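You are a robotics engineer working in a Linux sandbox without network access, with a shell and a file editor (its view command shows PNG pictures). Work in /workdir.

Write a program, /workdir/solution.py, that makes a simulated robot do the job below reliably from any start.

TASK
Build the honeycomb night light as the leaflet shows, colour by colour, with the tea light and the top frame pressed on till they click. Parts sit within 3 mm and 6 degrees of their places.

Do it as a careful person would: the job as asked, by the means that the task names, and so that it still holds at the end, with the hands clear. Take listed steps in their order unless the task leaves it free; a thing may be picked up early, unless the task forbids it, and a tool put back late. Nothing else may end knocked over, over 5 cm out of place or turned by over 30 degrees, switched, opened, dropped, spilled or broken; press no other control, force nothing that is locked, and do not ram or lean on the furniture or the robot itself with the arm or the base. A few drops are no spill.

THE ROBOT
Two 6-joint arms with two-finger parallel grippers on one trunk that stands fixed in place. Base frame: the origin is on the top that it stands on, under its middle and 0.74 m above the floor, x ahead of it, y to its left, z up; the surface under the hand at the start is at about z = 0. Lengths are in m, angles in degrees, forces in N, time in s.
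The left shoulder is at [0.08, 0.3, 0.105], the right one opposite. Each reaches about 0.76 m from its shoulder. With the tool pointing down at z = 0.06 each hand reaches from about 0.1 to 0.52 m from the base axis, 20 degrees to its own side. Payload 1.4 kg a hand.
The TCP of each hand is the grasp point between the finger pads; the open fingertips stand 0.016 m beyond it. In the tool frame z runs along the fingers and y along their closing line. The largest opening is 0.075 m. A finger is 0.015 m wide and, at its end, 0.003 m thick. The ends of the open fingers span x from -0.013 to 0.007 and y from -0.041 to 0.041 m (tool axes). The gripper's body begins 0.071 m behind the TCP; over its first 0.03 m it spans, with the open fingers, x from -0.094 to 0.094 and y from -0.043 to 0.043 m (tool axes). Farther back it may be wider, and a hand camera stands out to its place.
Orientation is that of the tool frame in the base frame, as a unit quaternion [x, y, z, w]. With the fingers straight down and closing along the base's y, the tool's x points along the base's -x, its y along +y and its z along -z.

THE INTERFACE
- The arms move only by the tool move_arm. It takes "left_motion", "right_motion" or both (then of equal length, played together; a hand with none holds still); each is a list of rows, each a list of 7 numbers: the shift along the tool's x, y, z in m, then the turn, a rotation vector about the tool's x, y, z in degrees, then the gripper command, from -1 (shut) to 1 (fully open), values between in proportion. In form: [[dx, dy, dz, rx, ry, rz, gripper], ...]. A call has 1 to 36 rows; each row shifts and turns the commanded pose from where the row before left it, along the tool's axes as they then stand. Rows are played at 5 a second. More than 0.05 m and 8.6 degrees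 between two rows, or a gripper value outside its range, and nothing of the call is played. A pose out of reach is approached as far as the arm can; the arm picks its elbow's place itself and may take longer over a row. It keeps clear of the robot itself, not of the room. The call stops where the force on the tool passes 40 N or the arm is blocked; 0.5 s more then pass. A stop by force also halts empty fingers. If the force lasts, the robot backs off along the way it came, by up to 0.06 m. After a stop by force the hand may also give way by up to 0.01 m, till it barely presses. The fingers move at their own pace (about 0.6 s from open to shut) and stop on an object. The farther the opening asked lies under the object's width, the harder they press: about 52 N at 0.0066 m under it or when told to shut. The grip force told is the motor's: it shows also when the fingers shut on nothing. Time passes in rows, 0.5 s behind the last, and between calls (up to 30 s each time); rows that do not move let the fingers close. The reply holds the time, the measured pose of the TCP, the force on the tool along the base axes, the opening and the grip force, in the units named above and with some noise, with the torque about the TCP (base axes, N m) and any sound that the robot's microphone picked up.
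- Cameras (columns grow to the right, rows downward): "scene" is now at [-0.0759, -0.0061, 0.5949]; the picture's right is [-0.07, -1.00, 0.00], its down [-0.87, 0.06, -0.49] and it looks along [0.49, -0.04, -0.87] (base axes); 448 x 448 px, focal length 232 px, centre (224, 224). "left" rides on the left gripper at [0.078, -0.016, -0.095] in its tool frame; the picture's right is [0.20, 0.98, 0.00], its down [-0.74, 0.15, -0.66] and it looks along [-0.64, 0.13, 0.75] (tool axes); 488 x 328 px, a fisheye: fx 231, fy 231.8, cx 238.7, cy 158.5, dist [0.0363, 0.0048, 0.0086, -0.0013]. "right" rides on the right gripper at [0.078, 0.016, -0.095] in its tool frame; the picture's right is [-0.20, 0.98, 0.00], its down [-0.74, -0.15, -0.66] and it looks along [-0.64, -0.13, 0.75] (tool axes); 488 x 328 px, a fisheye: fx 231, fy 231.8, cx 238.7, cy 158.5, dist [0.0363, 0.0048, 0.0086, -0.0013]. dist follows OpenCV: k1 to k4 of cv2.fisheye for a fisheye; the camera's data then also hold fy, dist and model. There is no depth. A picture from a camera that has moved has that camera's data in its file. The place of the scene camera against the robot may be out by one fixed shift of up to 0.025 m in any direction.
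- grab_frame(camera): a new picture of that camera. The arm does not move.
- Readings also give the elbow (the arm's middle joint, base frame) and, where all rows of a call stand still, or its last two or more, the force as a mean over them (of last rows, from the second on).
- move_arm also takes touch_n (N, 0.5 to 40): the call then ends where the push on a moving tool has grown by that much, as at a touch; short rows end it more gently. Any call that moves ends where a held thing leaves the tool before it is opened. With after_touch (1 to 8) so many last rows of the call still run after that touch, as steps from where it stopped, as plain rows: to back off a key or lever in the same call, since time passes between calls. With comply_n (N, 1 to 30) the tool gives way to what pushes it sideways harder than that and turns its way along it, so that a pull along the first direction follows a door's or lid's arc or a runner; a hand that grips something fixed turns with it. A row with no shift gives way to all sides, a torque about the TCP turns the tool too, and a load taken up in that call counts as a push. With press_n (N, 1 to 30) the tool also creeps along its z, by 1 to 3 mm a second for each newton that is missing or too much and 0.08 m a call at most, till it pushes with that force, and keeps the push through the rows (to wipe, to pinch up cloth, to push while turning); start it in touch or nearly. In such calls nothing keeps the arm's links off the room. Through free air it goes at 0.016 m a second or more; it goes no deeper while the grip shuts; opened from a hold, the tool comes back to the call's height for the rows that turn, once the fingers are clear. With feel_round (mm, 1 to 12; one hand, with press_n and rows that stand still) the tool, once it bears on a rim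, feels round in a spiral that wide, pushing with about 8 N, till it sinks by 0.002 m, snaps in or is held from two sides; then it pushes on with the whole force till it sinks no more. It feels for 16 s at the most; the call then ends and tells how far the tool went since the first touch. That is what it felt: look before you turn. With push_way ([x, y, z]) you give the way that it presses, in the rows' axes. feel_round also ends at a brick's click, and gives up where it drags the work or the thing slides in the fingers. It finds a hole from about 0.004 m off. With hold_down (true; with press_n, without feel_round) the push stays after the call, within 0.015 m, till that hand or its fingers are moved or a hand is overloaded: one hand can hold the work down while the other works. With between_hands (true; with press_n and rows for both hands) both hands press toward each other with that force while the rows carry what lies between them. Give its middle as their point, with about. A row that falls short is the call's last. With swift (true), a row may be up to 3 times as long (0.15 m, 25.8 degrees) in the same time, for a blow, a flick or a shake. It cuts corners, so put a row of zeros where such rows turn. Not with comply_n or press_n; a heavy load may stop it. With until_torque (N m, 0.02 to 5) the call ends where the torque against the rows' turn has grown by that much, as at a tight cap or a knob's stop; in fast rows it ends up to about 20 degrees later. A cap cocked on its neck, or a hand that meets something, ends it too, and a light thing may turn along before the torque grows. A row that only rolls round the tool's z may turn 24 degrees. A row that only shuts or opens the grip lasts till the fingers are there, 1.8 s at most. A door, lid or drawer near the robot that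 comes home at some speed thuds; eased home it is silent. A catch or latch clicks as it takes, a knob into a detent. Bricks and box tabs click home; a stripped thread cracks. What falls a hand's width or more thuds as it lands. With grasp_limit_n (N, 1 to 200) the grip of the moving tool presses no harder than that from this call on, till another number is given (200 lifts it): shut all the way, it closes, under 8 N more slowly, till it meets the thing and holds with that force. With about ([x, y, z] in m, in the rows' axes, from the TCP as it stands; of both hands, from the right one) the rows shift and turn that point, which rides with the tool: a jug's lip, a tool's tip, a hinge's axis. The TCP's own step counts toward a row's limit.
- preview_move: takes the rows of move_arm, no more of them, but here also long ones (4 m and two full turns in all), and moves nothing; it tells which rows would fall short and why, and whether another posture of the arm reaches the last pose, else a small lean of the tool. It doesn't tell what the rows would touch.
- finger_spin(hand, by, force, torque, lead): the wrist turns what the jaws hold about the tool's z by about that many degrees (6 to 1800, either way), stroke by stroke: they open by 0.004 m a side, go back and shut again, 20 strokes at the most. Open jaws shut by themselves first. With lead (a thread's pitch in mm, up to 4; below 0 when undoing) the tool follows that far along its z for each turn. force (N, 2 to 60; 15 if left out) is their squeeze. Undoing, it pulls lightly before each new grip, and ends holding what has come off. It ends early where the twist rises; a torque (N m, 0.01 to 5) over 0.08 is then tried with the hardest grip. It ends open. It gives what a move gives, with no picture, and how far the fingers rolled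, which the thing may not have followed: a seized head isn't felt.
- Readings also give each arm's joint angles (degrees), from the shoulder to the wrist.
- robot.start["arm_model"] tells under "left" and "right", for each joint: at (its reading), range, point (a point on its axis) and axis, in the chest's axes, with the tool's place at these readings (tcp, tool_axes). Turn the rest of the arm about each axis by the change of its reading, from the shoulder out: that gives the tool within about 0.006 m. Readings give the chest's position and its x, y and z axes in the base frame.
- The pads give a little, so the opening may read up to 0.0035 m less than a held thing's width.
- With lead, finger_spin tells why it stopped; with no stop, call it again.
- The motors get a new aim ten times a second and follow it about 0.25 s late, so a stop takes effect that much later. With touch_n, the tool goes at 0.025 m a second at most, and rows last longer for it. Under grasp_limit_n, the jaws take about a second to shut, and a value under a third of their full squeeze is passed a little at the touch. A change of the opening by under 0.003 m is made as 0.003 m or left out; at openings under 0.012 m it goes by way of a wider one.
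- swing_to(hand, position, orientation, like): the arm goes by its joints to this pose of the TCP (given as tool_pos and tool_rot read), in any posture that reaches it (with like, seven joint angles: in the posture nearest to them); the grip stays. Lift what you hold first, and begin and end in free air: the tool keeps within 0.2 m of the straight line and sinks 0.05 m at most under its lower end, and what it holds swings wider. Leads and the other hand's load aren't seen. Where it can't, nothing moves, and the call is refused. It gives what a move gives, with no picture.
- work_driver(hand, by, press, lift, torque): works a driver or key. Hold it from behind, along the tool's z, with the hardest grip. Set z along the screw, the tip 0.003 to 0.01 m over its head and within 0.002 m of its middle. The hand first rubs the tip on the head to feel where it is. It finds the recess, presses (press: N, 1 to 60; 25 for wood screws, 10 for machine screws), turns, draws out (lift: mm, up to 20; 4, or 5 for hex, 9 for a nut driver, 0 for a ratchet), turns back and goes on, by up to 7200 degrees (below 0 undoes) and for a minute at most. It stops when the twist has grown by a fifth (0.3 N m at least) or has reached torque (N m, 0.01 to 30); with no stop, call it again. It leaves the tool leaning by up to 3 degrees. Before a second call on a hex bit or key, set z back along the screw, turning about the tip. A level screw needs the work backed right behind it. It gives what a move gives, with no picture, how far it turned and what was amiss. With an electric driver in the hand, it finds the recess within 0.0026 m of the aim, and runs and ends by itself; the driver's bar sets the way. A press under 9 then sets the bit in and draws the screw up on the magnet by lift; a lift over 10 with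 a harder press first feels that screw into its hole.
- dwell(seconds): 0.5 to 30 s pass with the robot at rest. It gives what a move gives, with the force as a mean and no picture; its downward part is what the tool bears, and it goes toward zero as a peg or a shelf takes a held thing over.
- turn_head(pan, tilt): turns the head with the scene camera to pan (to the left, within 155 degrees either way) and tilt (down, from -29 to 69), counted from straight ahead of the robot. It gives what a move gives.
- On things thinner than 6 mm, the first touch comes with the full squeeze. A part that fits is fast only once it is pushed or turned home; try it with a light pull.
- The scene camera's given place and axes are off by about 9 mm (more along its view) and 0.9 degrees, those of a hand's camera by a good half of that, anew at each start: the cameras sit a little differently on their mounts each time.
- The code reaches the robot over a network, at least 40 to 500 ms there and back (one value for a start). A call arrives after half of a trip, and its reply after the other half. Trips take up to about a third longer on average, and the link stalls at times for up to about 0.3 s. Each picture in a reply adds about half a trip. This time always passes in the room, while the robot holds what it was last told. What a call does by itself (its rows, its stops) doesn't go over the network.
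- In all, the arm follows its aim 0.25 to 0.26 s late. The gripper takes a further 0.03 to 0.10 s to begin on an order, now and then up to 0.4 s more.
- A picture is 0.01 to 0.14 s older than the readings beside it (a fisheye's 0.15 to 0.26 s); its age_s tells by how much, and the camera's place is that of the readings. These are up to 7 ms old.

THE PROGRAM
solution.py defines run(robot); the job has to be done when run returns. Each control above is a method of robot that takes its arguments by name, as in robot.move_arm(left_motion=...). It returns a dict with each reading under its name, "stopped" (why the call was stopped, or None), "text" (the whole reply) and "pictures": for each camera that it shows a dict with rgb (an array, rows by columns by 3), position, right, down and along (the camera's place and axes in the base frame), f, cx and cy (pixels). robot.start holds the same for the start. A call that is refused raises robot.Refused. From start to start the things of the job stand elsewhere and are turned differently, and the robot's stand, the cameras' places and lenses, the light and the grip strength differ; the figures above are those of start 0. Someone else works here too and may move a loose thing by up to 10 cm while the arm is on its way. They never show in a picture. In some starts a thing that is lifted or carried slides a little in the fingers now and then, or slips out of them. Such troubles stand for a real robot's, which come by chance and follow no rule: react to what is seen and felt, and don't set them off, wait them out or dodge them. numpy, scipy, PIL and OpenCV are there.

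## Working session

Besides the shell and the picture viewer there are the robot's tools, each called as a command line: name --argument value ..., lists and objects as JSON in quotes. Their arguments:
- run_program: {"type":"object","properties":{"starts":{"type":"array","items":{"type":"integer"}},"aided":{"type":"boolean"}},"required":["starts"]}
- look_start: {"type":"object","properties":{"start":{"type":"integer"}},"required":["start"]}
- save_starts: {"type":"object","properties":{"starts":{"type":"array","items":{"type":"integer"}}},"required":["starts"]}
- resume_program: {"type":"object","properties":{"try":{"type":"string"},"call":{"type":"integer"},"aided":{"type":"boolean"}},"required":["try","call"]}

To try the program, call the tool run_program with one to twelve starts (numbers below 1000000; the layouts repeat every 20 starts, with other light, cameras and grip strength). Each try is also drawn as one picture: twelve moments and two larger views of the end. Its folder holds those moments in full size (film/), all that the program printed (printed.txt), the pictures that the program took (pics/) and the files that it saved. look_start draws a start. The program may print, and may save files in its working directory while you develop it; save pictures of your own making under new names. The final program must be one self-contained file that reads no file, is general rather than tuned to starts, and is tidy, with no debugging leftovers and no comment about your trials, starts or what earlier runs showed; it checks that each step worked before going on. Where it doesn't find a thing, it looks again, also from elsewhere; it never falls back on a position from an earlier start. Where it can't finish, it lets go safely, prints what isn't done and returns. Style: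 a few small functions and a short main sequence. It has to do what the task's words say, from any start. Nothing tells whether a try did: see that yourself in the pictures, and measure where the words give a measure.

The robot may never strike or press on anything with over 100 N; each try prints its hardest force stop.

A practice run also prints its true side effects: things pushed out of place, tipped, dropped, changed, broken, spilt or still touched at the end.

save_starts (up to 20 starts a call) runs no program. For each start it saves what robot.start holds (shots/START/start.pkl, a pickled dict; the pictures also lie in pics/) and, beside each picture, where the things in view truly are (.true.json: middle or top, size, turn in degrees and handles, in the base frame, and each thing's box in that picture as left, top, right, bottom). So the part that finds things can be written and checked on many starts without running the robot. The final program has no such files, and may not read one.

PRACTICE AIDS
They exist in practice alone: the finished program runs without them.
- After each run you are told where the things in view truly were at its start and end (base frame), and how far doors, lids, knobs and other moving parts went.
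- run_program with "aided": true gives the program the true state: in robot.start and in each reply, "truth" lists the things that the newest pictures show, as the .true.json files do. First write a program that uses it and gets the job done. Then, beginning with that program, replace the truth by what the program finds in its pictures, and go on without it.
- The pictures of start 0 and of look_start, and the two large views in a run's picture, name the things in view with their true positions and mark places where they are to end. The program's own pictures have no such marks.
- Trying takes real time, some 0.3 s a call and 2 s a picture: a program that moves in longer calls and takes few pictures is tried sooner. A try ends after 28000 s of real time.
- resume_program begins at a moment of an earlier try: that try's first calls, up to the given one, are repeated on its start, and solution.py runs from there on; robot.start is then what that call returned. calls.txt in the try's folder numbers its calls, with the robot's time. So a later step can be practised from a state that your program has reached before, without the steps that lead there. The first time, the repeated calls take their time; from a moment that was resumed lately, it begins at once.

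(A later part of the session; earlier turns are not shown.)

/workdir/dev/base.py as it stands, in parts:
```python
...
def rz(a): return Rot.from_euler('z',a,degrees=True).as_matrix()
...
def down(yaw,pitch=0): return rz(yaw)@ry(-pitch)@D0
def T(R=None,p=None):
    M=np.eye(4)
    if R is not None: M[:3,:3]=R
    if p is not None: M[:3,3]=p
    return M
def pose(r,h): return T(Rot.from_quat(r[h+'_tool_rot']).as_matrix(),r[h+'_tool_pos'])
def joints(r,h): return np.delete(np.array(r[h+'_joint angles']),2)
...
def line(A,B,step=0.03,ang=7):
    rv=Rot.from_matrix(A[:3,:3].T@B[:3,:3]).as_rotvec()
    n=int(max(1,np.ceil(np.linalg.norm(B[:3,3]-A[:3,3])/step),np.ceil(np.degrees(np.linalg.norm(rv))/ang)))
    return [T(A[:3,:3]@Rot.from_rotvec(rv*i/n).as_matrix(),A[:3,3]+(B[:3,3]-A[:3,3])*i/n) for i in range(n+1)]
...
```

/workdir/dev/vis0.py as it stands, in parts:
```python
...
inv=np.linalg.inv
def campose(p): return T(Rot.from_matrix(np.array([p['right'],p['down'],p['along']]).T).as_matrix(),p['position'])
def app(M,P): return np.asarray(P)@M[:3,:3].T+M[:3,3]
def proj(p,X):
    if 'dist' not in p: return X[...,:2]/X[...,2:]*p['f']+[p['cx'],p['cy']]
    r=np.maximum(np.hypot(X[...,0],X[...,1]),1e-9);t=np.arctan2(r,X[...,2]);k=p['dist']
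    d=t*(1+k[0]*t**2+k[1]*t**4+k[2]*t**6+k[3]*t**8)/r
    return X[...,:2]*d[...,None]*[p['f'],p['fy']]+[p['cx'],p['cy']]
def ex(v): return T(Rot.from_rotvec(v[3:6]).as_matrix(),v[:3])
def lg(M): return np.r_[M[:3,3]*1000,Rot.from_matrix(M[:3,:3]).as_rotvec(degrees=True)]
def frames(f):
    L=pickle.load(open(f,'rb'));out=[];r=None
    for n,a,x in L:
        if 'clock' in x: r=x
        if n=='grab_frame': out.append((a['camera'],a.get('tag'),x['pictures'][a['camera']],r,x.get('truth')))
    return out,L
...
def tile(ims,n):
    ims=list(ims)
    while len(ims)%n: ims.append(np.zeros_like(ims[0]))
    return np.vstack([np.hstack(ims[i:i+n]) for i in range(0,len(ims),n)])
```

View /workdir/v/a.png

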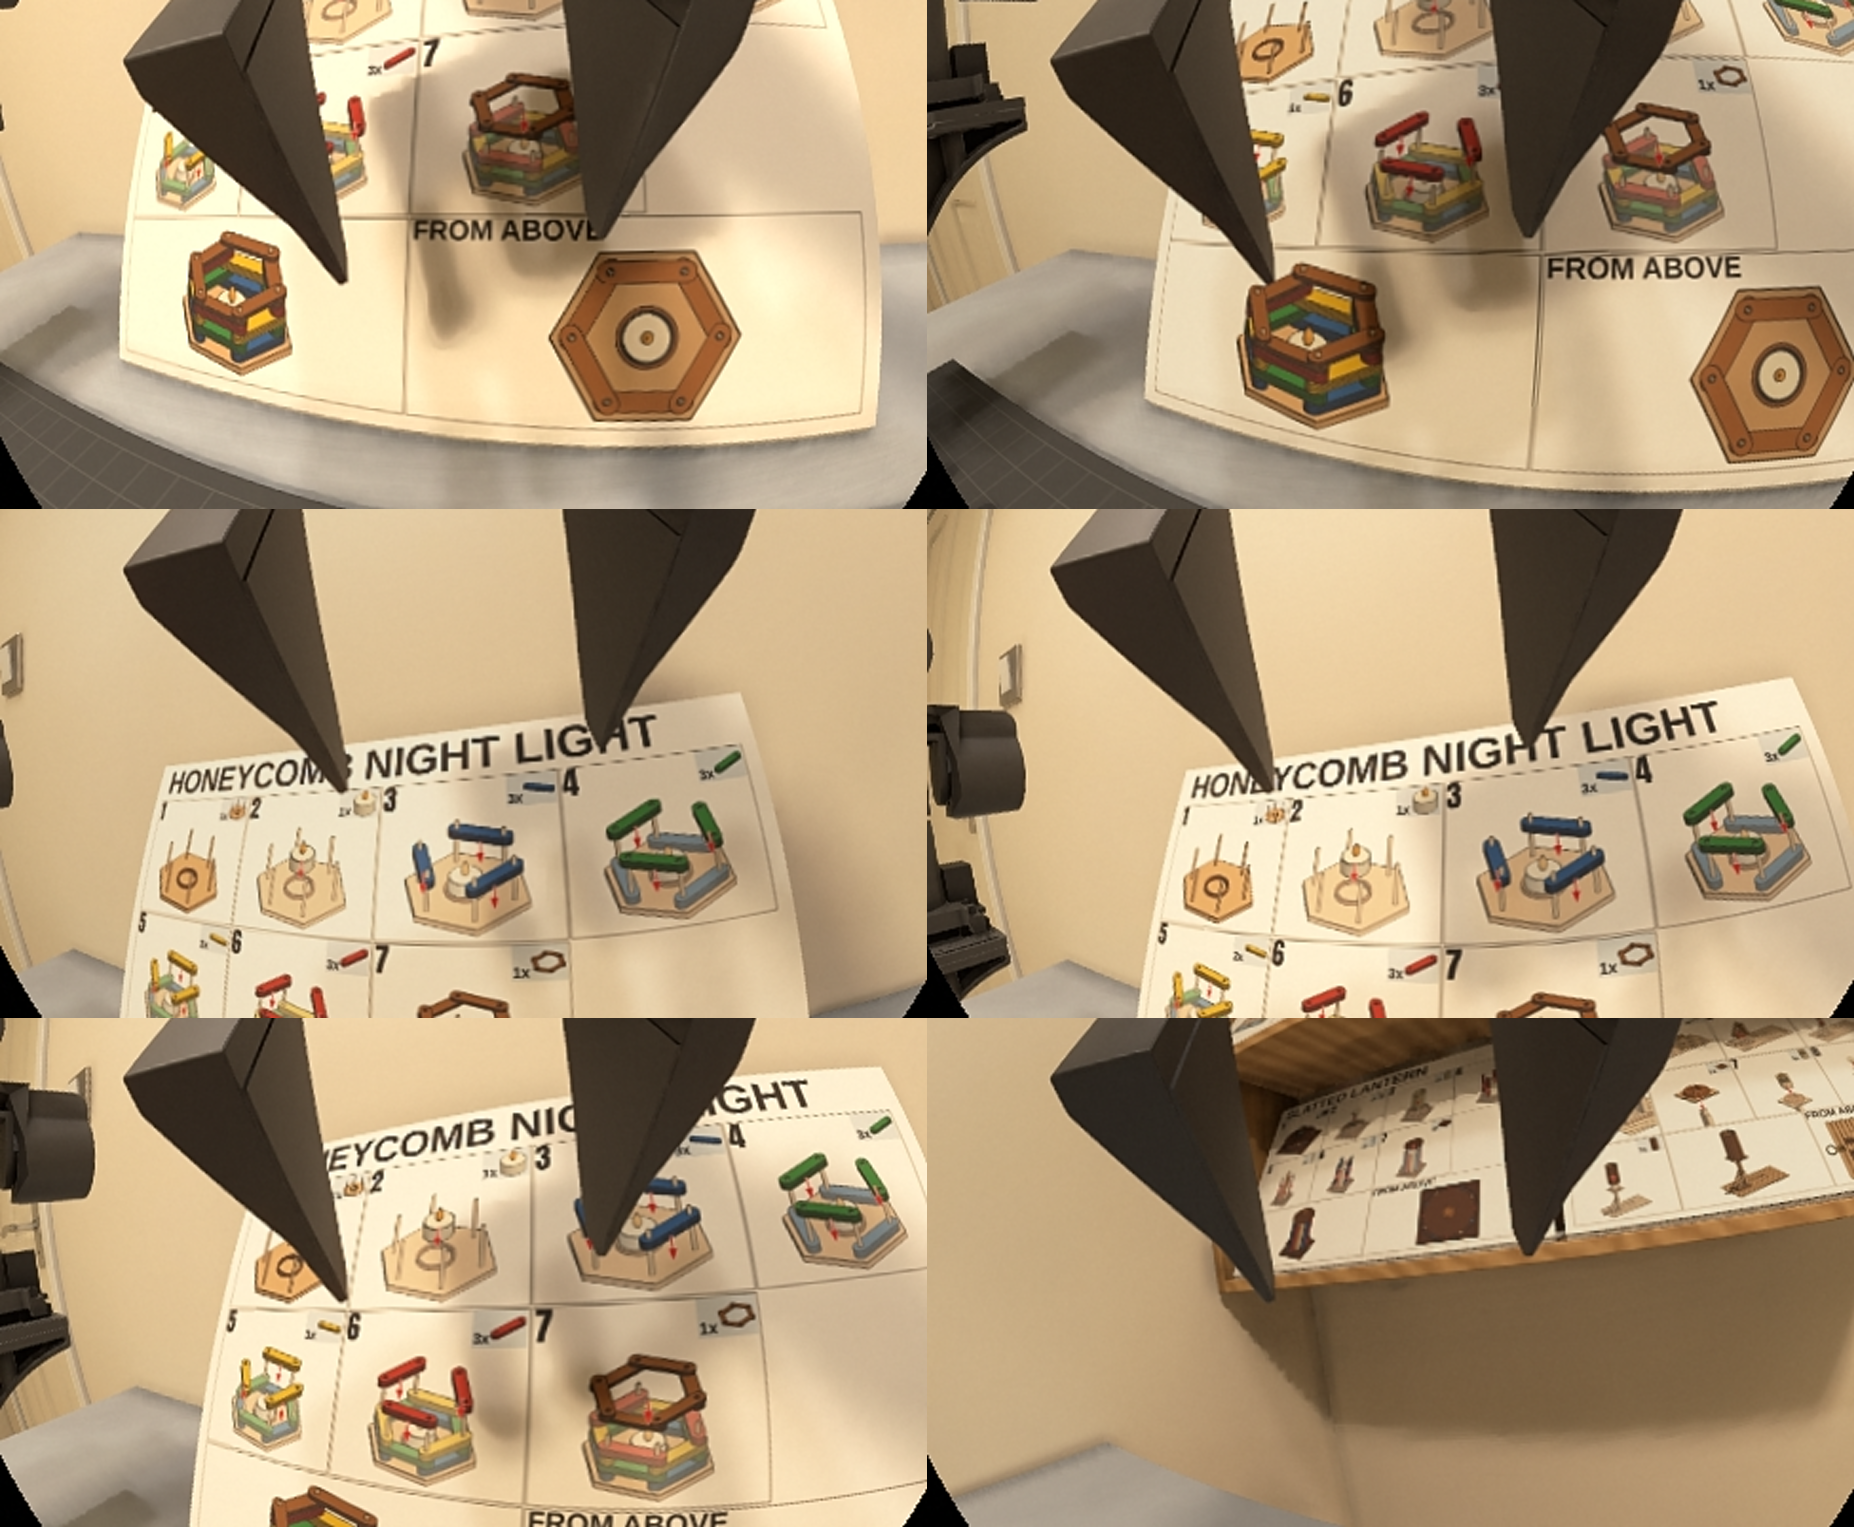

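```bash
cd /workdir
cat > dev/cal.py <<'EOF'
from vis0 import *
G=dict(s=0.055,R=0.072,pt=0.008,top=0.063,rd=0.002,rh=0.0023,grid=0.02,gx=0.0,gy=0.0,ri=0.019,ro=0.0215,rhh=0.004)
def hexv(r): return np.array([[r*np.cos(a),r*np.sin(a)] for a in np.radians(30+60*np.arange(6))])
def seg(a,b,z,step=0.004,trim=0.002):
    a=np.array(a);b=np.array(b);L=np.linalg.norm(b-a);t=(b-a)/L
    s=np.linspace(trim,L-trim,max(2,int(L/step)))
    return np.c_[a+s[:,None]*t,np.full(len(s),z)],np.tile([*t,0],(len(s),1))
def arc(c,r,z,a0=0,a1=360,n=12):
    a=np.radians(a0+(np.arange(n)+.5)*(a1-a0)/n)
    return np.c_[c[0]+r*np.cos(a),c[1]+r*np.sin(a),np.full(n,z)],np.c_[-np.sin(a),np.cos(a),0*a]*np.sign(a1-a0)
def cat(l): return np.vstack([a for a,b in l]),np.vstack([b for a,b in l])
def baredges(z=0.017):
    return cat([seg((-.0295,-.008),(.0295,-.008),z),seg((.0295,.008),(-.0295,.008),z),arc((.0295,0),.008,z,-90,90,6),arc((-.0295,0),.008,z,90,270,6)])
BARS=[(-.058,.175),(.052,-.125),(.052,.275),(.052,.125),(-.058,.225),(-.058,-.175),(-.058,.275),(.052,-.175),(.052,.175),(-.058,-.125),(.052,.225),(-.058,.125)]
def geom(p,M,P,Tn):
    uv=proj(p,app(M,P));t=proj(p,app(M,P+1e-4*Tn))-uv;t/=np.linalg.norm(t,axis=1)[:,None]
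    return uv,np.c_[-t[:,1],t[:,0]]   # outward normal for ccw outline seen from above
def prof(img,uv,n,offs,along=(-1,0,1)):
    t=np.c_[n[:,1],-n[:,0]];out=0
    for a in along:
        m=(uv[:,None]+a*t[:,None]+offs[None,:,None]*n[:,None]).astype(np.float32)
        out=out+cv2.remap(img,m[...,0],m[...,1],cv2.INTER_CUBIC,borderMode=cv2.BORDER_REPLICATE)
    return out/len(along)
from scipy.ndimage import gaussian_filter1d as gf
def peak(r,offs,W):
    r2=np.where(np.abs(offs)<=W,r,-1e9);k=np.clip(r2.argmax(1),1,len(offs)-2);i=np.arange(len(r))
    a,b,c=r[i,k-1],r[i,k],r[i,k+1]
    ok=(b>=a)&(b>=c)
    return offs[k]+np.clip((a-c)/(2*np.minimum(a-2*b+c,-1e-9)),-1,1)*(offs[1]-offs[0]),b*ok
def measure(p,img,M,P,Tn,kind,W):
    uv,n=geom(p,M,P,Tn);offs=np.arange(-W-4,W+4.01,0.5)
    ok=(uv[:,0]>4)&(uv[:,0]<483)&(uv[:,1]>3)&(uv[:,1]<300)
    uv=np.clip(uv,-100,1000)
    pr=prof(img,uv,n,offs,(-1,0,1) if kind=='step' else (-3,-2,-1,0,1,2,3))
    r=-gf(pr,1.6,axis=1,order=1)*2 if kind=='step' else -gf(pr,2.2,axis=1,order=2,truncate=6)*4
    d,s=peak(r,offs,W)
    return uv+d[:,None]*n,n,s*ok
def solve(p,M,obs,M0=None,sig=None,c=0.5):
    P=np.vstack([o[0] for o in obs]);U=np.vstack([o[1] for o in obs]);N=np.vstack([o[2] for o in obs]);w=np.concatenate([o[3] for o in obs])
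    k=w>0;P,U,N,w=P[k],U[k],N[k],w[k]
    for it in range(4):
        f=lambda v:((proj(p,app(ex(v)@M,P))-U)*N).sum(1)
        r=f(np.zeros(6));J=np.array([(f(e*1e-6)-r)/1e-6 for e in np.eye(6)]).T
        ww=w/(1+(r/c)**2)**2/c**2
        H=J.T@(J*ww[:,None])+np.diag([1/.003**2]*3+[1/.02**2]*3)
        M=ex(-np.linalg.solve(H,J.T@(ww*r)))@M
    return M,r
def plateedges():
    v=hexv(G['R']);return cat([seg(v[i],v[(i+1)%6],G['pt']) for i in range(6)])
def gridedges():
    g=G['grid']
    return cat([seg((G['gx']+i*g,-.36),(G['gx']+i*g,.36),0,0.005) for i in range(-7,8) if abs(G['gx']+i*g)<.143]+[seg((-.14,G['gy']+i*g),(.14,G['gy']+i*g),0,0.005) for i in range(-18,19) if abs(G['gy']+i*g)<.363])
def coarse(p,M):
    rgb=p['rgb'].astype(np.float32);img=rgb.max(2)
    b,t=baredges();P,Tn=cat([plateedges()]+[(b+[x,y,0],t) for x,y in BARS])
    uv,n=geom(p,M,P,Tn);sm=cv2.GaussianBlur(img,(0,0),3);gx=cv2.Sobel(sm,-1,1,0);gy=cv2.Sobel(sm,-1,0,1)
    best=None
    for dz in (-.01,0,.01):
      for a in (-.04,0,.04):
        M1=ex([0,0,dz,0,0,a])@M;uv,n=geom(p,M1,P,Tn)
        sh=np.mgrid[-40:41:3,-40:41:3].reshape(2,-1).T
        m=np.clip(uv[None]+sh[:,None],-100,1000).astype(np.float32)
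        sc=-(np.tanh((cv2.remap(gx,m[...,0],m[...,1],1)*n[:,0]+cv2.remap(gy,m[...,0],m[...,1],1)*n[:,1])/60)).sum(1)
        k=sc.argmax()
        if best is None or sc[k]>best[0]: best=(sc[k],ex([0,0,0,-sh[k,1]/231,sh[k,0]/231,0])@M1)
    M=best[1]
    for W in (10,8,6,5,4,3,2,2):
        U,N,s=measure(p,img,M,P,Tn,'step',W)
        M,r=solve(p,M,[(P,U,N,(s>10)*1.)],c=W/3)
    return M,r
def boardpose(L):
    b=[t for t in L[0][2]['truth'] if 'plate' in t['name']][0]
    ts=[t for t in L[0][2]['truth'] if 'light' in t['name'] or 'frame' in t['name']]
    d=np.array(ts[0]['centre'])-ts[1]['centre']
    return T(rz(np.degrees(np.arctan2(d[1],d[0])-np.arctan2(.623,-.02))),[*b['centre'][:2],0.019])
EOF
python3 -c "
import sys;sys.path.insert(0,'dev')
from cal import *
np.set_printoptions(precision=1,suppress=True,linewidth=170,floatmode='fixed',sign=' ')
F,L=frames('runs/005_start12/log.pkl');B=boardpose(L)
ims=[]
for i in [13,14,15]:
    h,tag,p,r,_=F[i]
    M0=inv(campose(p))@B;M,res=coarse(p,M0)
    print(lg(M@inv(M0)),np.median(abs(res)))
    X,Y=np.mgrid[.16:-.16:-.0005,.16:-.16:-.0005]
    m=proj(p,app(M,np.stack([X,Y,0*X],-1))).astype(np.float32)
    im=cv2.remap(p['rgb'][...,::-1].copy(),m[...,0],m[...,1],cv2.INTER_CUBIC)
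    g=im.astype(np.float32).mean(2);hp=np.clip(g-cv2.GaussianBlur(g,(0,0),3),-8,8)*(cv2.dilate(g,np.ones((15,15)))<120)
    for ax,c in ((1,X[:,0]),(0,Y[0])):
        s=hp.mean(ax);ps=np.arange(.015,.025,.00002);z=np.exp(2j*np.pi*c[None]/ps[:,None])@s;k=abs(z).argmax();print(ax,ps[k],np.angle(z[k])/2/np.pi*ps[k])
    ims.append(im)
cv2.imwrite('v/a.png',tile(ims[:2],2))
"
```

```text
[10.6 -0.4 -5.6 -1.1 -2.1  1.2] 0.14646026249366684
1 0.019979999999999797 0.0004028452649056548
0 0.0199199999999998 -0.009684945828421741
[ 8.1 -2.1 -6.6 -1.3 -1.9  2.3] 0.12879924285427508
1 0.0198599999999998 0.000809381693677836
0 0.020059999999999793 -0.009599175519872702
[ 8.6 -2.9 -7.9 -1.1 -1.5  1.8] 0.13629230059324515
1 0.0198799999999998 5.178099662530475e-05
0 0.020039999999999794 -0.009580578451650017
```

View /workdir/v/a.png

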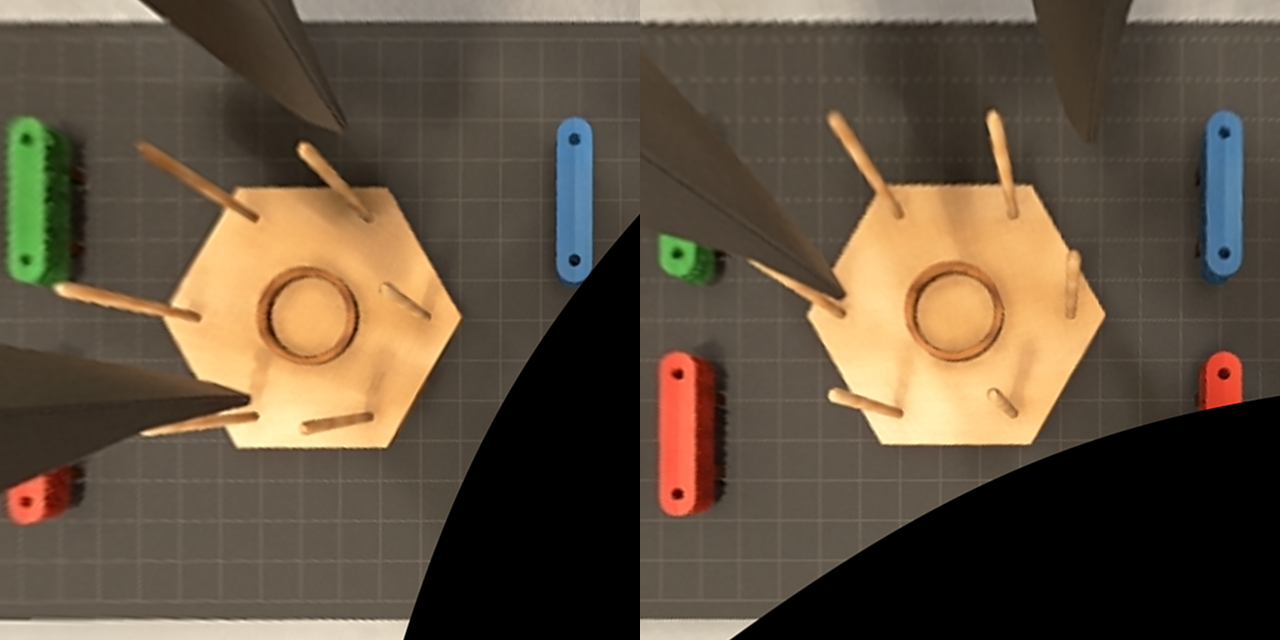

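```bash
cd /workdir; sed -i 's/gy=0.0,/gy=0.01,/' dev/cal.py; cat >> dev/cal.py <<'EOF'
def gridfit(p,M,Ws=(3,2,1.5,1.5)):
    rgb=p['rgb'].astype(np.float32);g=rgb.mean(2)
    sm=cv2.GaussianBlur(rgb.max(2),(0,0),1.5);k=np.ones((7,7))
    flat=((cv2.dilate(sm,k)-cv2.erode(sm,k)<14)&(sm<130)).astype(np.float32)
    P,Tn=gridedges()
    for W in Ws:
        U,N,s=measure(p,g,M,P,Tn,'ridge',W)
        ok=cv2.remap(flat,U[None,:,0].astype(np.float32),U[None,:,1].astype(np.float32),0)[0]>0
        ok&=np.linalg.norm(app(M,P),axis=1)<0.3
        M,r=solve(p,M,[(P,U,N,ok*np.clip(s/2,0,1))],c=W/3)
    return M,r
EOF
cat > dev/cal1.py <<'EOF'
from cal import *
np.set_printoptions(precision=2,suppress=True,linewidth=170,floatmode='fixed',sign=' ')
out={}
for run in ['005_start12','005_start11']:
  F,L=frames(f'runs/{run}/log.pkl');B=boardpose(L)
  for i,(h,tag,p,r,_) in enumerate(F):
    if tag=='fingers':continue
    M0=inv(campose(p))@B;M,res=coarse(p,M0);M2,r2=gridfit(p,M)
    out[run,i]=M2
    print(run[-2:],i,h[0],lg(M0@inv(M2)),'|',lg(M@inv(M2)),len(r2),'%.2f %.2f'%(np.median(abs(res)),np.median(abs(r2))))
pickle.dump(out,open('dev/cal1.pkl','wb'))
EOF
python3 dev/cal1.py
```

```text
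12 5 r [-5.16  1.67  5.77  1.34  2.03 -1.24] | [-0.10  0.57 -0.17  0.11 -0.00 -0.13] 593 0.09 0.10
12 6 r [-5.91  2.55  6.52  0.56  2.39 -0.67] | [-0.24  0.01  0.28  0.01  0.08 -0.02] 925 0.12 0.10
12 7 r [-5.20 -1.42  5.95  1.43  2.37 -1.72] | [-0.33  0.09  0.02  0.08  0.08  0.01] 467 0.13 0.11
12 8 r [-4.20  0.65  5.34  0.95  1.58 -2.20] | [ 0.26  0.23 -0.36 -0.02 -0.10 -0.15] 827 0.12 0.10
12 9 r [-4.12  0.12  7.48  0.55  1.02 -2.75] | [ 0.10 -0.74 -0.31 -0.34  0.03 -0.07] 711 0.14 0.10
12 10 r [-5.66  2.70  7.54  0.85  1.19 -1.60] | [ 0.19 -0.26 -0.04 -0.02 -0.05  0.00] 877 0.16 0.09
12 11 r [-9.12 -1.23  5.17  1.24  1.91 -0.96] | [ 0.06 -0.02  0.09  0.05 -0.03  0.03] 901 0.16 0.09
12 12 r [-9.36 -0.12  6.31  0.83  2.27 -1.06] | [ 0.09 -0.12  0.22  0.02 -0.02  0.01] 828 0.14 0.07
12 13 r [-10.23   0.46   6.43   1.11   2.12  -1.18] | [ 0.09 -0.06  0.46  0.05 -0.03  0.02] 734 0.15 0.07
12 14 r [-8.04  1.85  7.12  1.23  1.94 -2.24] | [-0.27 -0.41  0.19 -0.04  0.06  0.02] 815 0.13 0.08
12 15 r [-8.45  2.62  8.37  1.06  1.50 -1.82] | [-0.14 -0.36  0.19 -0.03  0.04  0.02] 834 0.14 0.08
12 16 r [-5.84  0.72  8.57  0.85  0.88 -2.87] | [-0.11  0.15  0.07  0.10 -0.01  0.01] 838 0.15 0.10
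12 17 r [-6.40  0.71 10.58  0.61  0.91 -3.12] | [ 0.36 -0.64 -0.18 -0.08 -0.05 -0.13] 567 0.11 0.09
12 18 r [-8.64 -1.07  7.22  1.51  1.53 -2.36] | [ 0.04 -0.25 -0.03  0.04 -0.01  0.04] 542 0.14 0.08
12 19 r [-9.86 -1.42  7.96  1.64  1.51 -2.28] | [ 0.11 -0.10  0.12  0.08 -0.01  0.03] 491 0.13 0.08
12 20 r [-10.87  -1.39   8.14   1.43   1.62  -2.62] | [ 0.24 -0.42  0.03 -0.05 -0.04  0.01] 695 0.15 0.08
12 21 r [-12.08  -1.79   7.90   1.50   1.57  -2.70] | [-0.05 -0.49 -0.01 -0.09 -0.01 -0.01] 764 0.16 0.09
12 22 r [-7.37  0.55  8.96  0.61  1.19 -2.54] | [-0.05 -0.20 -0.00  0.00 -0.01  0.00] 930 0.12 0.09
12 28 l [ 8.85  4.70 -5.73 -0.78 -0.75  2.90] | [-0.08  0.14  0.03  0.04  0.04  0.04] 502 0.17 0.12
12 29 l [10.65  2.84 -3.28 -1.81 -1.18  3.18] | [ 0.09  0.10 -0.12 -0.05  0.01  0.08] 572 0.16 0.11
12 30 l [ 8.33  2.78 -9.33  0.02 -0.22  2.34] | [-0.06 -0.13 -0.05 -0.04  0.02  0.05] 395 0.17 0.12
12 31 l [ 9.55  6.36 -4.27 -0.77 -0.40  2.87] | [ 0.21 -0.08  0.05 -0.01 -0.09  0.07] 652 0.19 0.13
12 32 l [13.09  1.80 -5.21 -2.15 -2.28  1.43] | [-0.28  0.32  0.13  0.14  0.12  0.01] 511 0.14 0.10
12 33 l [ 9.09  2.44 -3.21 -2.65 -0.46  2.51] | [-0.27 -0.32  0.21 -0.04  0.06  0.08] 752 0.16 0.10
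12 34 l [ 9.88  7.81 -4.93  0.29  0.02  3.09] | [ 0.23 -0.01 -0.04  0.03 -0.06 -0.02] 818 0.19 0.09
12 35 l [10.16  8.39 -3.42 -0.33 -0.20  3.25] | [ 0.70  0.13 -0.03  0.05 -0.16 -0.08] 723 0.17 0.09
12 36 l [ 9.46  8.31 -2.94 -0.47 -0.08  3.38] | [ 0.12 -0.61  0.08 -0.11 -0.04  0.01] 686 0.12 0.10
12 37 l [ 7.65  3.47 -3.44 -1.84 -0.62  3.52] | [ 0.01 -0.11  0.05  0.02 -0.00  0.02] 715 0.14 0.10
12 38 l [ 8.69  5.02 -1.70 -2.13 -0.30  3.26] | [-0.06  0.00  0.04  0.04  0.01  0.03] 787 0.14 0.12
12 39 l [10.86 -1.55 -3.42 -2.81 -1.51  2.72] | [-0.27 -0.27  0.21 -0.01  0.08  0.04] 717 0.16 0.09
12 40 l [11.49  0.46 -4.31 -2.73 -1.92  2.03] | [-0.03 -0.23  0.24  0.05  0.01  0.06] 566 0.16 0.08
12 41 l [ 7.78  2.32 -4.99 -1.60 -0.36  3.42] | [ 0.26 -0.69 -0.31 -0.13 -0.05  0.01] 557 0.17 0.10
12 42 l [ 8.74  2.19 -4.33 -1.47 -0.62  3.34] | [ 0.01 -0.69 -0.23 -0.12 -0.02  0.04] 482 0.15 0.10
12 43 l [10.77  2.12 -3.49 -1.84 -0.73  3.33] | [-0.21 -0.22 -0.22 -0.03 -0.01  0.04] 591 0.14 0.10
12 44 l [11.48  2.34 -3.60 -1.71 -0.76  3.37] | [ 0.00 -0.12 -0.22  0.02 -0.06  0.02] 752 0.16 0.10
12 45 l [10.59  0.23 -2.61 -2.96 -1.31  2.95] | [-0.28 -0.10  0.00  0.03  0.03  0.06] 712 0.16 0.08
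11 5 r [ 1.97  4.47  1.20  2.84 -0.38  0.40] | [ 0.03  0.50 -0.78  0.03 -0.13 -0.14] 651 0.18 0.11
11 6 r [-2.18  6.50 -0.39  2.40  0.23  1.06] | [-0.37  0.14 -0.19  0.03  0.03 -0.07] 805 0.20 0.11
11 7 r [ 0.39  0.66  2.46  2.96 -0.08  0.34] | [-0.27  0.01 -0.16  0.04  0.03  0.00] 501 0.19 0.14
11 8 r [ 2.85  3.52  2.93  1.46 -1.55 -0.48] | [ 0.05  0.34 -0.28  0.03 -0.05 -0.11] 821 0.19 0.11
11 9 r [ 2.80 -0.93  6.17 -0.22 -1.27 -1.29] | [ 0.07 -0.75 -0.39 -0.35  0.01 -0.04] 729 0.16 0.12
11 10 r [-1.63  5.34  3.51  1.90 -1.67 -0.28] | [ 0.13 -0.40 -0.08 -0.06 -0.06  0.03] 842 0.13 0.12
11 11 r [-5.75  0.21 -2.14  3.20  0.06  1.63] | [ 0.23  0.02 -0.07  0.05 -0.09  0.02] 882 0.23 0.11
11 12 r [-6.85  0.91 -1.16  2.70  0.27  1.27] | [ 0.16 -0.14  0.10 -0.00 -0.05  0.02] 847 0.25 0.10
11 13 r [-7.53  0.87 -1.02  3.06 -0.09  1.00] | [ 0.40 -0.29  0.36 -0.03 -0.11 -0.06] 809 0.17 0.10
11 14 r [-4.55  3.32  2.16  2.51 -1.14 -0.37] | [-0.09 -0.40  0.16 -0.04  0.03 -0.00] 888 0.17 0.10
11 15 r [-6.19  4.56  3.32  2.36 -1.62 -0.20] | [-0.10 -0.80  0.07 -0.13  0.04  0.01] 929 0.21 0.10
11 16 r [-0.53  2.67  6.71  0.78 -2.25 -1.34] | [-0.15 -0.22  0.00  0.00  0.00  0.00] 853 0.17 0.11
11 17 r [-2.20  0.50 10.61  0.20 -1.81 -1.94] | [ 0.29 -0.17 -0.20  0.03 -0.06 -0.08] 644 0.17 0.12
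11 18 r [-6.52 -0.01  2.64  2.88 -1.18 -0.88] | [-0.23 -0.21  0.16  0.03  0.05  0.05] 624 0.23 0.10
11 19 r [-7.30 -0.97  3.16  2.92 -1.15 -0.69] | [-0.25 -0.46  0.10 -0.02  0.05  0.02] 531 0.19 0.11
11 20 r [-9.93 -0.51  3.58  2.52 -1.18 -1.05] | [-0.07 -0.65 -0.07 -0.11  0.01  0.01] 720 0.20 0.10
11 21 r [-11.33  -0.80   3.77   2.61  -1.07  -1.20] | [ 0.02 -0.31  0.04 -0.03 -0.04  0.01] 783 0.22 0.12
11 22 r [-3.80  3.38  6.02  1.09 -1.93 -1.14] | [-0.36 -0.47  0.11 -0.05  0.07  0.01] 940 0.19 0.13
11 28 l [-0.54  1.62 -1.31  0.18 -0.62  0.31] | [-0.09 -0.00 -0.23 -0.10  0.06  0.12] 543 0.26 0.14
11 29 l [ 0.35  1.87 -0.13 -0.23 -1.01  0.42] | [-0.02  0.08 -0.27 -0.07  0.05  0.08] 581 0.28 0.11
11 30 l [-0.46  0.49 -1.91  0.07 -0.37  0.03] | [ 0.04 -0.17  0.03 -0.02  0.03 -0.00] 390 0.26 0.15
11 31 l [-0.10  1.60 -0.27 -0.26 -0.35  0.19] | [ 0.32  0.32 -0.07  0.12 -0.08  0.07] 698 0.27 0.16
11 32 l [ 1.28  1.80 -0.12 -0.04 -0.25  0.54] | [-0.74  0.24  0.06  0.11  0.25  0.07] 527 0.24 0.14
11 33 l [ 0.17  1.13  0.70 -0.42  0.14  0.60] | [-0.33 -0.26  0.12 -0.03  0.07  0.09] 726 0.21 0.13
11 34 l [ 0.22  1.19 -0.65  0.69  0.10  0.57] | [-0.05 -0.02 -0.12  0.03 -0.01  0.04] 849 0.24 0.11
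11 35 l [-0.22  1.45  0.71  0.25 -0.05  0.60] | [ 0.04 -0.18 -0.25 -0.02 -0.03  0.04] 785 0.23 0.11
11 36 l [ 0.18  1.36  1.99  0.41  0.03  0.67] | [ 0.02 -0.27  0.02 -0.01 -0.03  0.06] 767 0.19 0.11
11 37 l [-1.14 -0.38  0.95  0.00 -0.08  1.17] | [ 0.33 -0.47 -0.20 -0.08 -0.09  0.02] 751 0.19 0.13
11 38 l [-1.40 -0.06  1.41 -0.06 -0.02  1.10] | [ 0.30 -0.41 -0.19 -0.06 -0.07  0.01] 771 0.20 0.13
11 39 l [ 1.19 -2.43  1.12 -0.50 -0.01  1.38] | [-0.13 -0.24  0.26  0.01  0.06  0.02] 740 0.21 0.11
11 40 l [ 2.19 -1.65  1.45 -0.72 -0.07  1.31] | [-0.51 -0.42  0.26  0.02  0.12  0.08] 497 0.23 0.12
11 41 l [ 0.07 -1.92 -1.29  0.19 -0.26  1.50] | [ 0.22 -0.67 -0.27 -0.14 -0.05  0.01] 508 0.21 0.13
11 42 l [ 1.18 -1.67 -0.31  0.45 -0.13  1.36] | [ 0.39 -0.14 -0.04  0.01 -0.06 -0.02] 441 0.22 0.13
11 43 l [ 2.24 -1.88 -0.58  0.16 -0.19  1.67] | [ 0.07 -0.49 -0.28 -0.09 -0.07  0.02] 634 0.22 0.12
11 44 l [ 3.56 -1.73 -0.80  0.20 -0.23  1.64] | [ 0.25 -0.28 -0.18  0.01 -0.14  0.04] 665 0.24 0.12
11 45 l [ 0.85 -1.84  1.10 -0.60  0.08  1.40] | [-0.19 -0.41 -0.01 -0.04  0.05  0.05] 678 0.20 0.09
```

```bash
cd /workdir; cat > dev/cal2.py <<'EOF'
from cal import *
np.set_printoptions(precision=2,suppress=True,linewidth=170,floatmode='fixed',sign=' ')
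out=pickle.load(open('dev/cal1.pkl','rb'))
def qbest(r,h):
    q=joints(r,h);P=pose(r,h)
    f=lambda x:np.r_[(x-q)/0.03,lg(inv(P)@fk(h,x))/[.06,.06,.06,.04,.04,.04]]
    return least_squares(f,q).x
if __name__=='__main__':
 for run in ['005_start12','005_start11']:
  F,L=frames(f'runs/{run}/log.pkl');B=boardpose(L)
  for hh in SG:
    D=[(qbest(r,h),out[run,i],inv(pose(r,h))@campose(p)) for i,(h,tag,p,r,_) in enumerate(F) if h==hh and (run,i) in out]
    X0=D[0][2]
    def res(x,raw=False):
        R=np.array([lg(inv(fk(hh,q+x[:6]))@B@ex([x[12],x[13],0,0,0,x[14]])@inv(M)@inv(X0@ex(x[6:12]))) for q,M,_ in D])
        return R if raw else np.r_[(R*[1,1,1,3,3,3]).ravel(),x[:6]/2,x[6:9]/.004,x[9:12]/.008,x[12:]/.001]
    x=least_squares(res,np.zeros(15),x_scale=[1]*6+[.001]*9).x
    print(run,hh,x[:6],x[6:9]*1000,np.degrees(x[9:12]),'\n   rms',res(x,1).std(0),'max',abs(res(x,1)).max(0))
 F,L=frames('runs/004_start0/log.pkl');B=boardpose(L)
 M=None;Z=[]
 for i,(h,tag,p,r,_) in enumerate(F):
    M0=inv(campose(p))@B
    if M is None: M,_=coarse(p,M0)
    else: M=E@M0
    M,r2=gridfit(p,M);E=M@inv(M0)
    X=inv(pose(F[0][3],h))@campose(F[0][2])
    Tt=B@inv(M)@inv(X);q=qbest(r,h)
    Z.append(np.r_[lg(inv(fk(h,q))@Tt),ik(h,Tt)-q])
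 Z=np.array(Z);print(Z.mean(0));print(Z.std(0));print((Z-Z.mean(0))[4:58:2])
EOF
python3 dev/cal2.py
```

```text
005_start12 left [ 0.63 -0.13  1.02 -0.90  1.88 -2.21] [ 6.97  6.49 -7.39] [-0.85  0.08 -0.04] 
   rms [ 0.95  0.80  0.56  0.36  0.33  0.30] max [ 2.15  1.49  1.22  0.72  0.61  0.57]
005_start12 right [-0.49  0.32  0.62  0.40 -0.68 -2.70] [-0.42  0.18  3.51] [-0.08  0.11 -0.06] 
   rms [ 0.75  1.01  0.65  0.24  0.29  0.24] max [ 1.61  1.91  1.65  0.51  0.63  0.43]
005_start11 left [ 0.08  0.47  0.25  0.10  0.09 -0.54] [-1.03  1.55 -2.16] [-0.47  0.04  0.09] 
   rms [ 0.72  0.87  0.78  0.44  0.33  0.30] max [ 1.19  1.37  1.52  1.06  0.65  0.57]
005_start11 right [-0.15  0.60  0.63  1.58  0.23  0.54] [-0.55  0.85 -0.46] [ 0.31  0.21  0.25] 
   rms [ 1.00  1.28  0.82  0.26  0.32  0.21] max [ 1.89  2.60  1.93  0.58  0.61  0.37]
[-2.81 17.94  2.61 -1.82 -4.45  2.45  2.06 -2.85  4.23 -6.20  0.33  4.52]
[ 0.45  0.58  0.36  0.11  0.11  0.15  0.12  0.12  0.19  0.16  0.11  0.08]
[[ 0.38 -0.81  0.50 -0.02  0.13  0.01 -0.11 -0.07  0.21 -0.04 -0.08 -0.07]
 [ 0.30 -0.20 -0.12 -0.10 -0.07 -0.05 -0.03 -0.23  0.31 -0.21 -0.06 -0.06]
 [ 0.63  0.64 -0.11 -0.12 -0.04 -0.20  0.08 -0.22  0.35 -0.23 -0.09 -0.09]
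 [ 0.31  0.72 -0.09 -0.09  0.07 -0.17  0.06 -0.04  0.11 -0.06 -0.11 -0.09]
 [-0.24  0.30 -0.16 -0.07  0.10 -0.07 -0.04  0.07 -0.07  0.04 -0.11 -0.09]
 [-0.47 -0.44 -0.39 -0.02 -0.05  0.01 -0.10 -0.06  0.05 -0.05 -0.01 -0.08]
 [-0.90 -0.38 -0.29 -0.02 -0.08  0.06 -0.11  0.05 -0.15  0.01 -0.00 -0.03]
 [-0.79 -0.63  0.21 -0.01  0.07  0.08 -0.16  0.18 -0.23  0.10 -0.06 -0.05]
 [-0.49 -0.61  0.24 -0.01  0.08  0.10 -0.14  0.12 -0.14  0.08 -0.06 -0.02]
 [-0.27 -0.35  0.33 -0.01  0.08  0.07 -0.09  0.09 -0.07  0.04 -0.06 -0.00]
 [ 0.42  0.81  0.15 -0.01  0.09 -0.09  0.12  0.08 -0.11  0.09 -0.06  0.05]
 [ 0.57  1.04  0.05  0.01  0.07 -0.14  0.17  0.07 -0.11  0.10 -0.04  0.05]
 [ 0.63  1.05 -0.16  0.00 -0.01 -0.10  0.18 -0.04 -0.01  0.03 -0.03  0.10]
 [ 0.20  0.25  0.19  0.02 -0.01 -0.04  0.05 -0.02  0.04 -0.03 -0.01  0.03]
 [-0.33 -0.80  0.14  0.03 -0.04  0.12 -0.12 -0.05  0.08 -0.06 -0.00  0.02]
 [-0.45 -1.33  0.36  0.02  0.00  0.13 -0.21 -0.04  0.11 -0.07 -0.02 -0.06]
 [-0.78 -1.25  0.31 -0.01  0.05  0.13 -0.24  0.09 -0.08  0.03 -0.05 -0.09]
 [-0.34 -0.50  0.21 -0.04  0.05  0.10 -0.12  0.07 -0.07  0.03 -0.06 -0.00]
 [ 0.39  0.28  0.24 -0.07  0.05  0.02  0.02 -0.03  0.09 -0.05 -0.08  0.06]
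 [ 0.68  0.48  0.86 -0.06 -0.03 -0.04  0.09 -0.15  0.40 -0.30 -0.03  0.06]
 [ 0.04  0.10  0.44 -0.07 -0.11 -0.00  0.01 -0.16  0.32 -0.29 -0.00  0.02]
 [-0.16  0.13  0.46 -0.09  0.08  0.01 -0.04  0.06  0.03 -0.05 -0.11 -0.02]
 [-0.04  0.09  0.35 -0.04  0.08 -0.00 -0.02  0.04  0.01 -0.01 -0.06 -0.01]
 [-0.10  0.02  0.25 -0.04  0.10 -0.01 -0.04  0.08 -0.05  0.04 -0.07 -0.03]
 [ 0.26 -0.11 -0.25  0.01  0.02  0.09 -0.01 -0.06  0.03  0.04  0.02  0.09]
 [-0.03 -0.14 -0.01 -0.03  0.09  0.09 -0.06  0.07 -0.10  0.10 -0.05  0.04]
 [-0.05 -0.12  0.18 -0.04  0.07  0.08 -0.05  0.05 -0.03  0.02 -0.05  0.04]]
```

```bash
cd /workdir; cat > dev/cal3.py <<'EOF'
from cal import *
np.set_printoptions(precision=2,suppress=True,linewidth=170,floatmode='fixed',sign=' ')
out=pickle.load(open('dev/cal1.pkl','rb'))
def fitgeo(name,views,fn,x0,chan,signed=True,Ws=(2.5,1.5,1.2),thr=4):
    x=np.array(x0,float)
    for W in Ws:
        obs=[]
        for p,M in views:
            P,Tn=fn(x/1000,inv(M)[:3,3]);img=p['rgb'].astype(np.float32)@np.float32(chan)
            U,N,s=measure(p,img,M,P,Tn,'step',W)
            if not signed:
                U2,N2,s2=measure(p,-img,M,P,Tn,'step',W);U=np.where((s2>s)[:,None],U2,U);s=np.maximum(s,s2)
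            obs.append((U,N,(s>thr)&(np.linalg.norm(app(M,P),axis=1)<.27)))
        def res(x): return np.concatenate([(((proj(p,app(M,fn(x/1000,inv(M)[:3,3])[0]))-U)*N).sum(1))[k] for (p,M),(U,N,k) in zip(views,obs)])
        x=least_squares(res,x,loss='cauchy',f_scale=0.3).x
    print(name,x,len(res(x)),'%.2f'%np.median(abs(res(x))));return x
def cyl(c,r,z0,z1,eye,n=12):
    d=eye[:2]-c;d/=np.linalg.norm(d);t=np.array([-d[1],d[0]]);z=np.linspace(z0,z1,n)
    return cat([(np.c_[np.tile(c+s*r*t,(n,1)),z],np.tile([0,0,s*1.],(n,1))) for s in (1,-1)])
if __name__=='__main__':
 for run,hh in [('005_start12','right'),('005_start12','left'),('005_start11','right'),('005_start11','left')]:
  F,L=frames(f'runs/{run}/log.pkl')
  V=[(p,out[run,i]) for i,(h,tag,p,r,_) in enumerate(F) if h==hh and tag=='plate']
  print(run,hh)
  def plate(x,eye):
    v=hexv(x[0])+x[2:4];return cat([(np.c_[np.linspace(v[i],v[(i+1)%6],20)[1:-1],np.full(18,x[1])],np.tile(np.r_[v[(i+1)%6]-v[i],0]/x[0],(18,1))) for i in range(6)])
  fitgeo('plate R z cx cy',V,plate,[72,8,0,0],[0,1,0])
  fitgeo('dowel s r cx cy',V,lambda x,eye:cat([cyl(c+x[2:4],x[1],.015,.055,eye) for c in hexv(x[0])]),[55,2,0,0],[0,1,0],False)
  fitgeo('ring ro z',V,lambda x,eye:arc(x[2:4],x[0],x[1],n=40),[22,12,0,0],[0,-1,0])
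  fitgeo('ring ri z',V,lambda x,eye:arc(x[2:4],x[0],x[1],n=40),[19,12,0,0],[0,1,0],False)
  fitgeo('holes s r z xa xb',V,lambda x,eye:cat([arc((x[3+(a>0)]+s*x[0]/2,b),x[1],x[2]) for a,b in BARS for s in (-1,1)]),[55,2.3,17,-58,52],[-.33,-.33,-.33])
  fitgeo('bar l r z xa xb',V,lambda x,eye:cat([arc((x[3+(a>0)]+s*x[0]/2,b),x[1],x[2],-s*90,-s*90+180) for a,b in BARS for s in (-1,1)]),[59,8,17,-58,52],[.33,.33,.33])
EOF
python3 dev/cal3.py; python3 -c "
import sys;sys.path.insert(0,'dev')
from cal3 import *
run='005_start12';F,L=frames(f'runs/{run}/log.pkl')
ims=[]
for i,k in [(20,3),(21,3),(20,2),(21,2),(17,0),(17,5),(18,0),(13,0),(14,0),(11,4)]:
    p=F[i][2];M=out[run,i];eye=inv(M)[:3,3];c=hexv(.055)[k]
    d=eye[:2]-c;d/=np.linalg.norm(d);t=np.array([-d[1],d[0]])
    Z,S=np.mgrid[.070:.05:-.00005,-.005:.005:.00005]
    m=proj(p,app(M,np.stack([c[0]+S*t[0],c[1]+S*t[1],Z],-1))).astype(np.float32)
    im=cv2.remap(p['rgb'][...,::-1].copy(),m[...,0],m[...,1],cv2.INTER_CUBIC)[:400,:200].copy()
    for z in range(50,70): cv2.line(im,(0,(70-z)*20),(30 if z==63 else 10,(70-z)*20),(0,255,0))
    cv2.putText(im,'%.0f'%np.degrees(np.arctan2(eye[2]-.063,np.linalg.norm(eye[:2]-c))),(150,20),0,.6,(0,255,0))
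    ims.append(im)
cv2.imwrite('v/a.png',tile(ims,5))
"
```

```text
005_start12 right
plate R z cx cy [71.86  7.58 -0.08  0.00] 910 0.08
dowel s r cx cy [55.00  2.51 -0.03  0.06] 1271 0.18
ring ro z [23.89 11.53 -0.14 -0.25] 332 0.31
ring ri z [ 18.12   8.76   0.35   0.14] 340 0.24
holes s r z xa xb [ 55.02   2.56  16.92 -58.04  51.98] 994 0.12
bar l r z xa xb [ 58.96   8.03  16.87 -58.03  51.99] 978 0.09
005_start12 left
plate R z cx cy [71.86  7.65 -0.14  0.04] 849 0.09
dowel s r cx cy [54.98  2.54 -0.04  0.04] 1238 0.21
ring ro z [24.05  9.92  0.35 -0.19] 330 0.30
ring ri z [18.03  8.92  0.27 -0.27] 347 0.24
holes s r z xa xb [ 54.99   2.49  16.88 -58.02  51.97] 980 0.12
bar l r z xa xb [ 58.92   8.08  16.86 -58.00  52.02] 981 0.09
005_start11 right
plate R z cx cy [71.96  7.54 -0.04 -0.01] 904 0.10
dowel s r cx cy [55.04  2.51 -0.00  0.05] 1258 0.21
ring ro z [23.99 10.88  0.08 -0.04] 379 0.33
ring ri z [ 18.02   9.26   0.14   0.16] 415 0.26
holes s r z xa xb [ 55.03   2.45  16.90 -58.05  52.00] 1035 0.11
bar l r z xa xb [ 58.97   8.10  16.87 -58.02  51.98] 1013 0.10
005_start11 left
plate R z cx cy [71.99  7.66 -0.15  0.01] 893 0.10
dowel s r cx cy [54.95  2.54 -0.06  0.02] 1269 0.20
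ring ro z [ 24.05  10.35   0.27   0.06] 298 0.31
ring ri z [17.92  8.95  0.36 -0.25] 340 0.25
holes s r z xa xb [ 55.02   2.40  16.87 -58.05  51.98] 1164 0.13
bar l r z xa xb [ 58.91   8.17  16.87 -58.02  52.02] 1106 0.11
```

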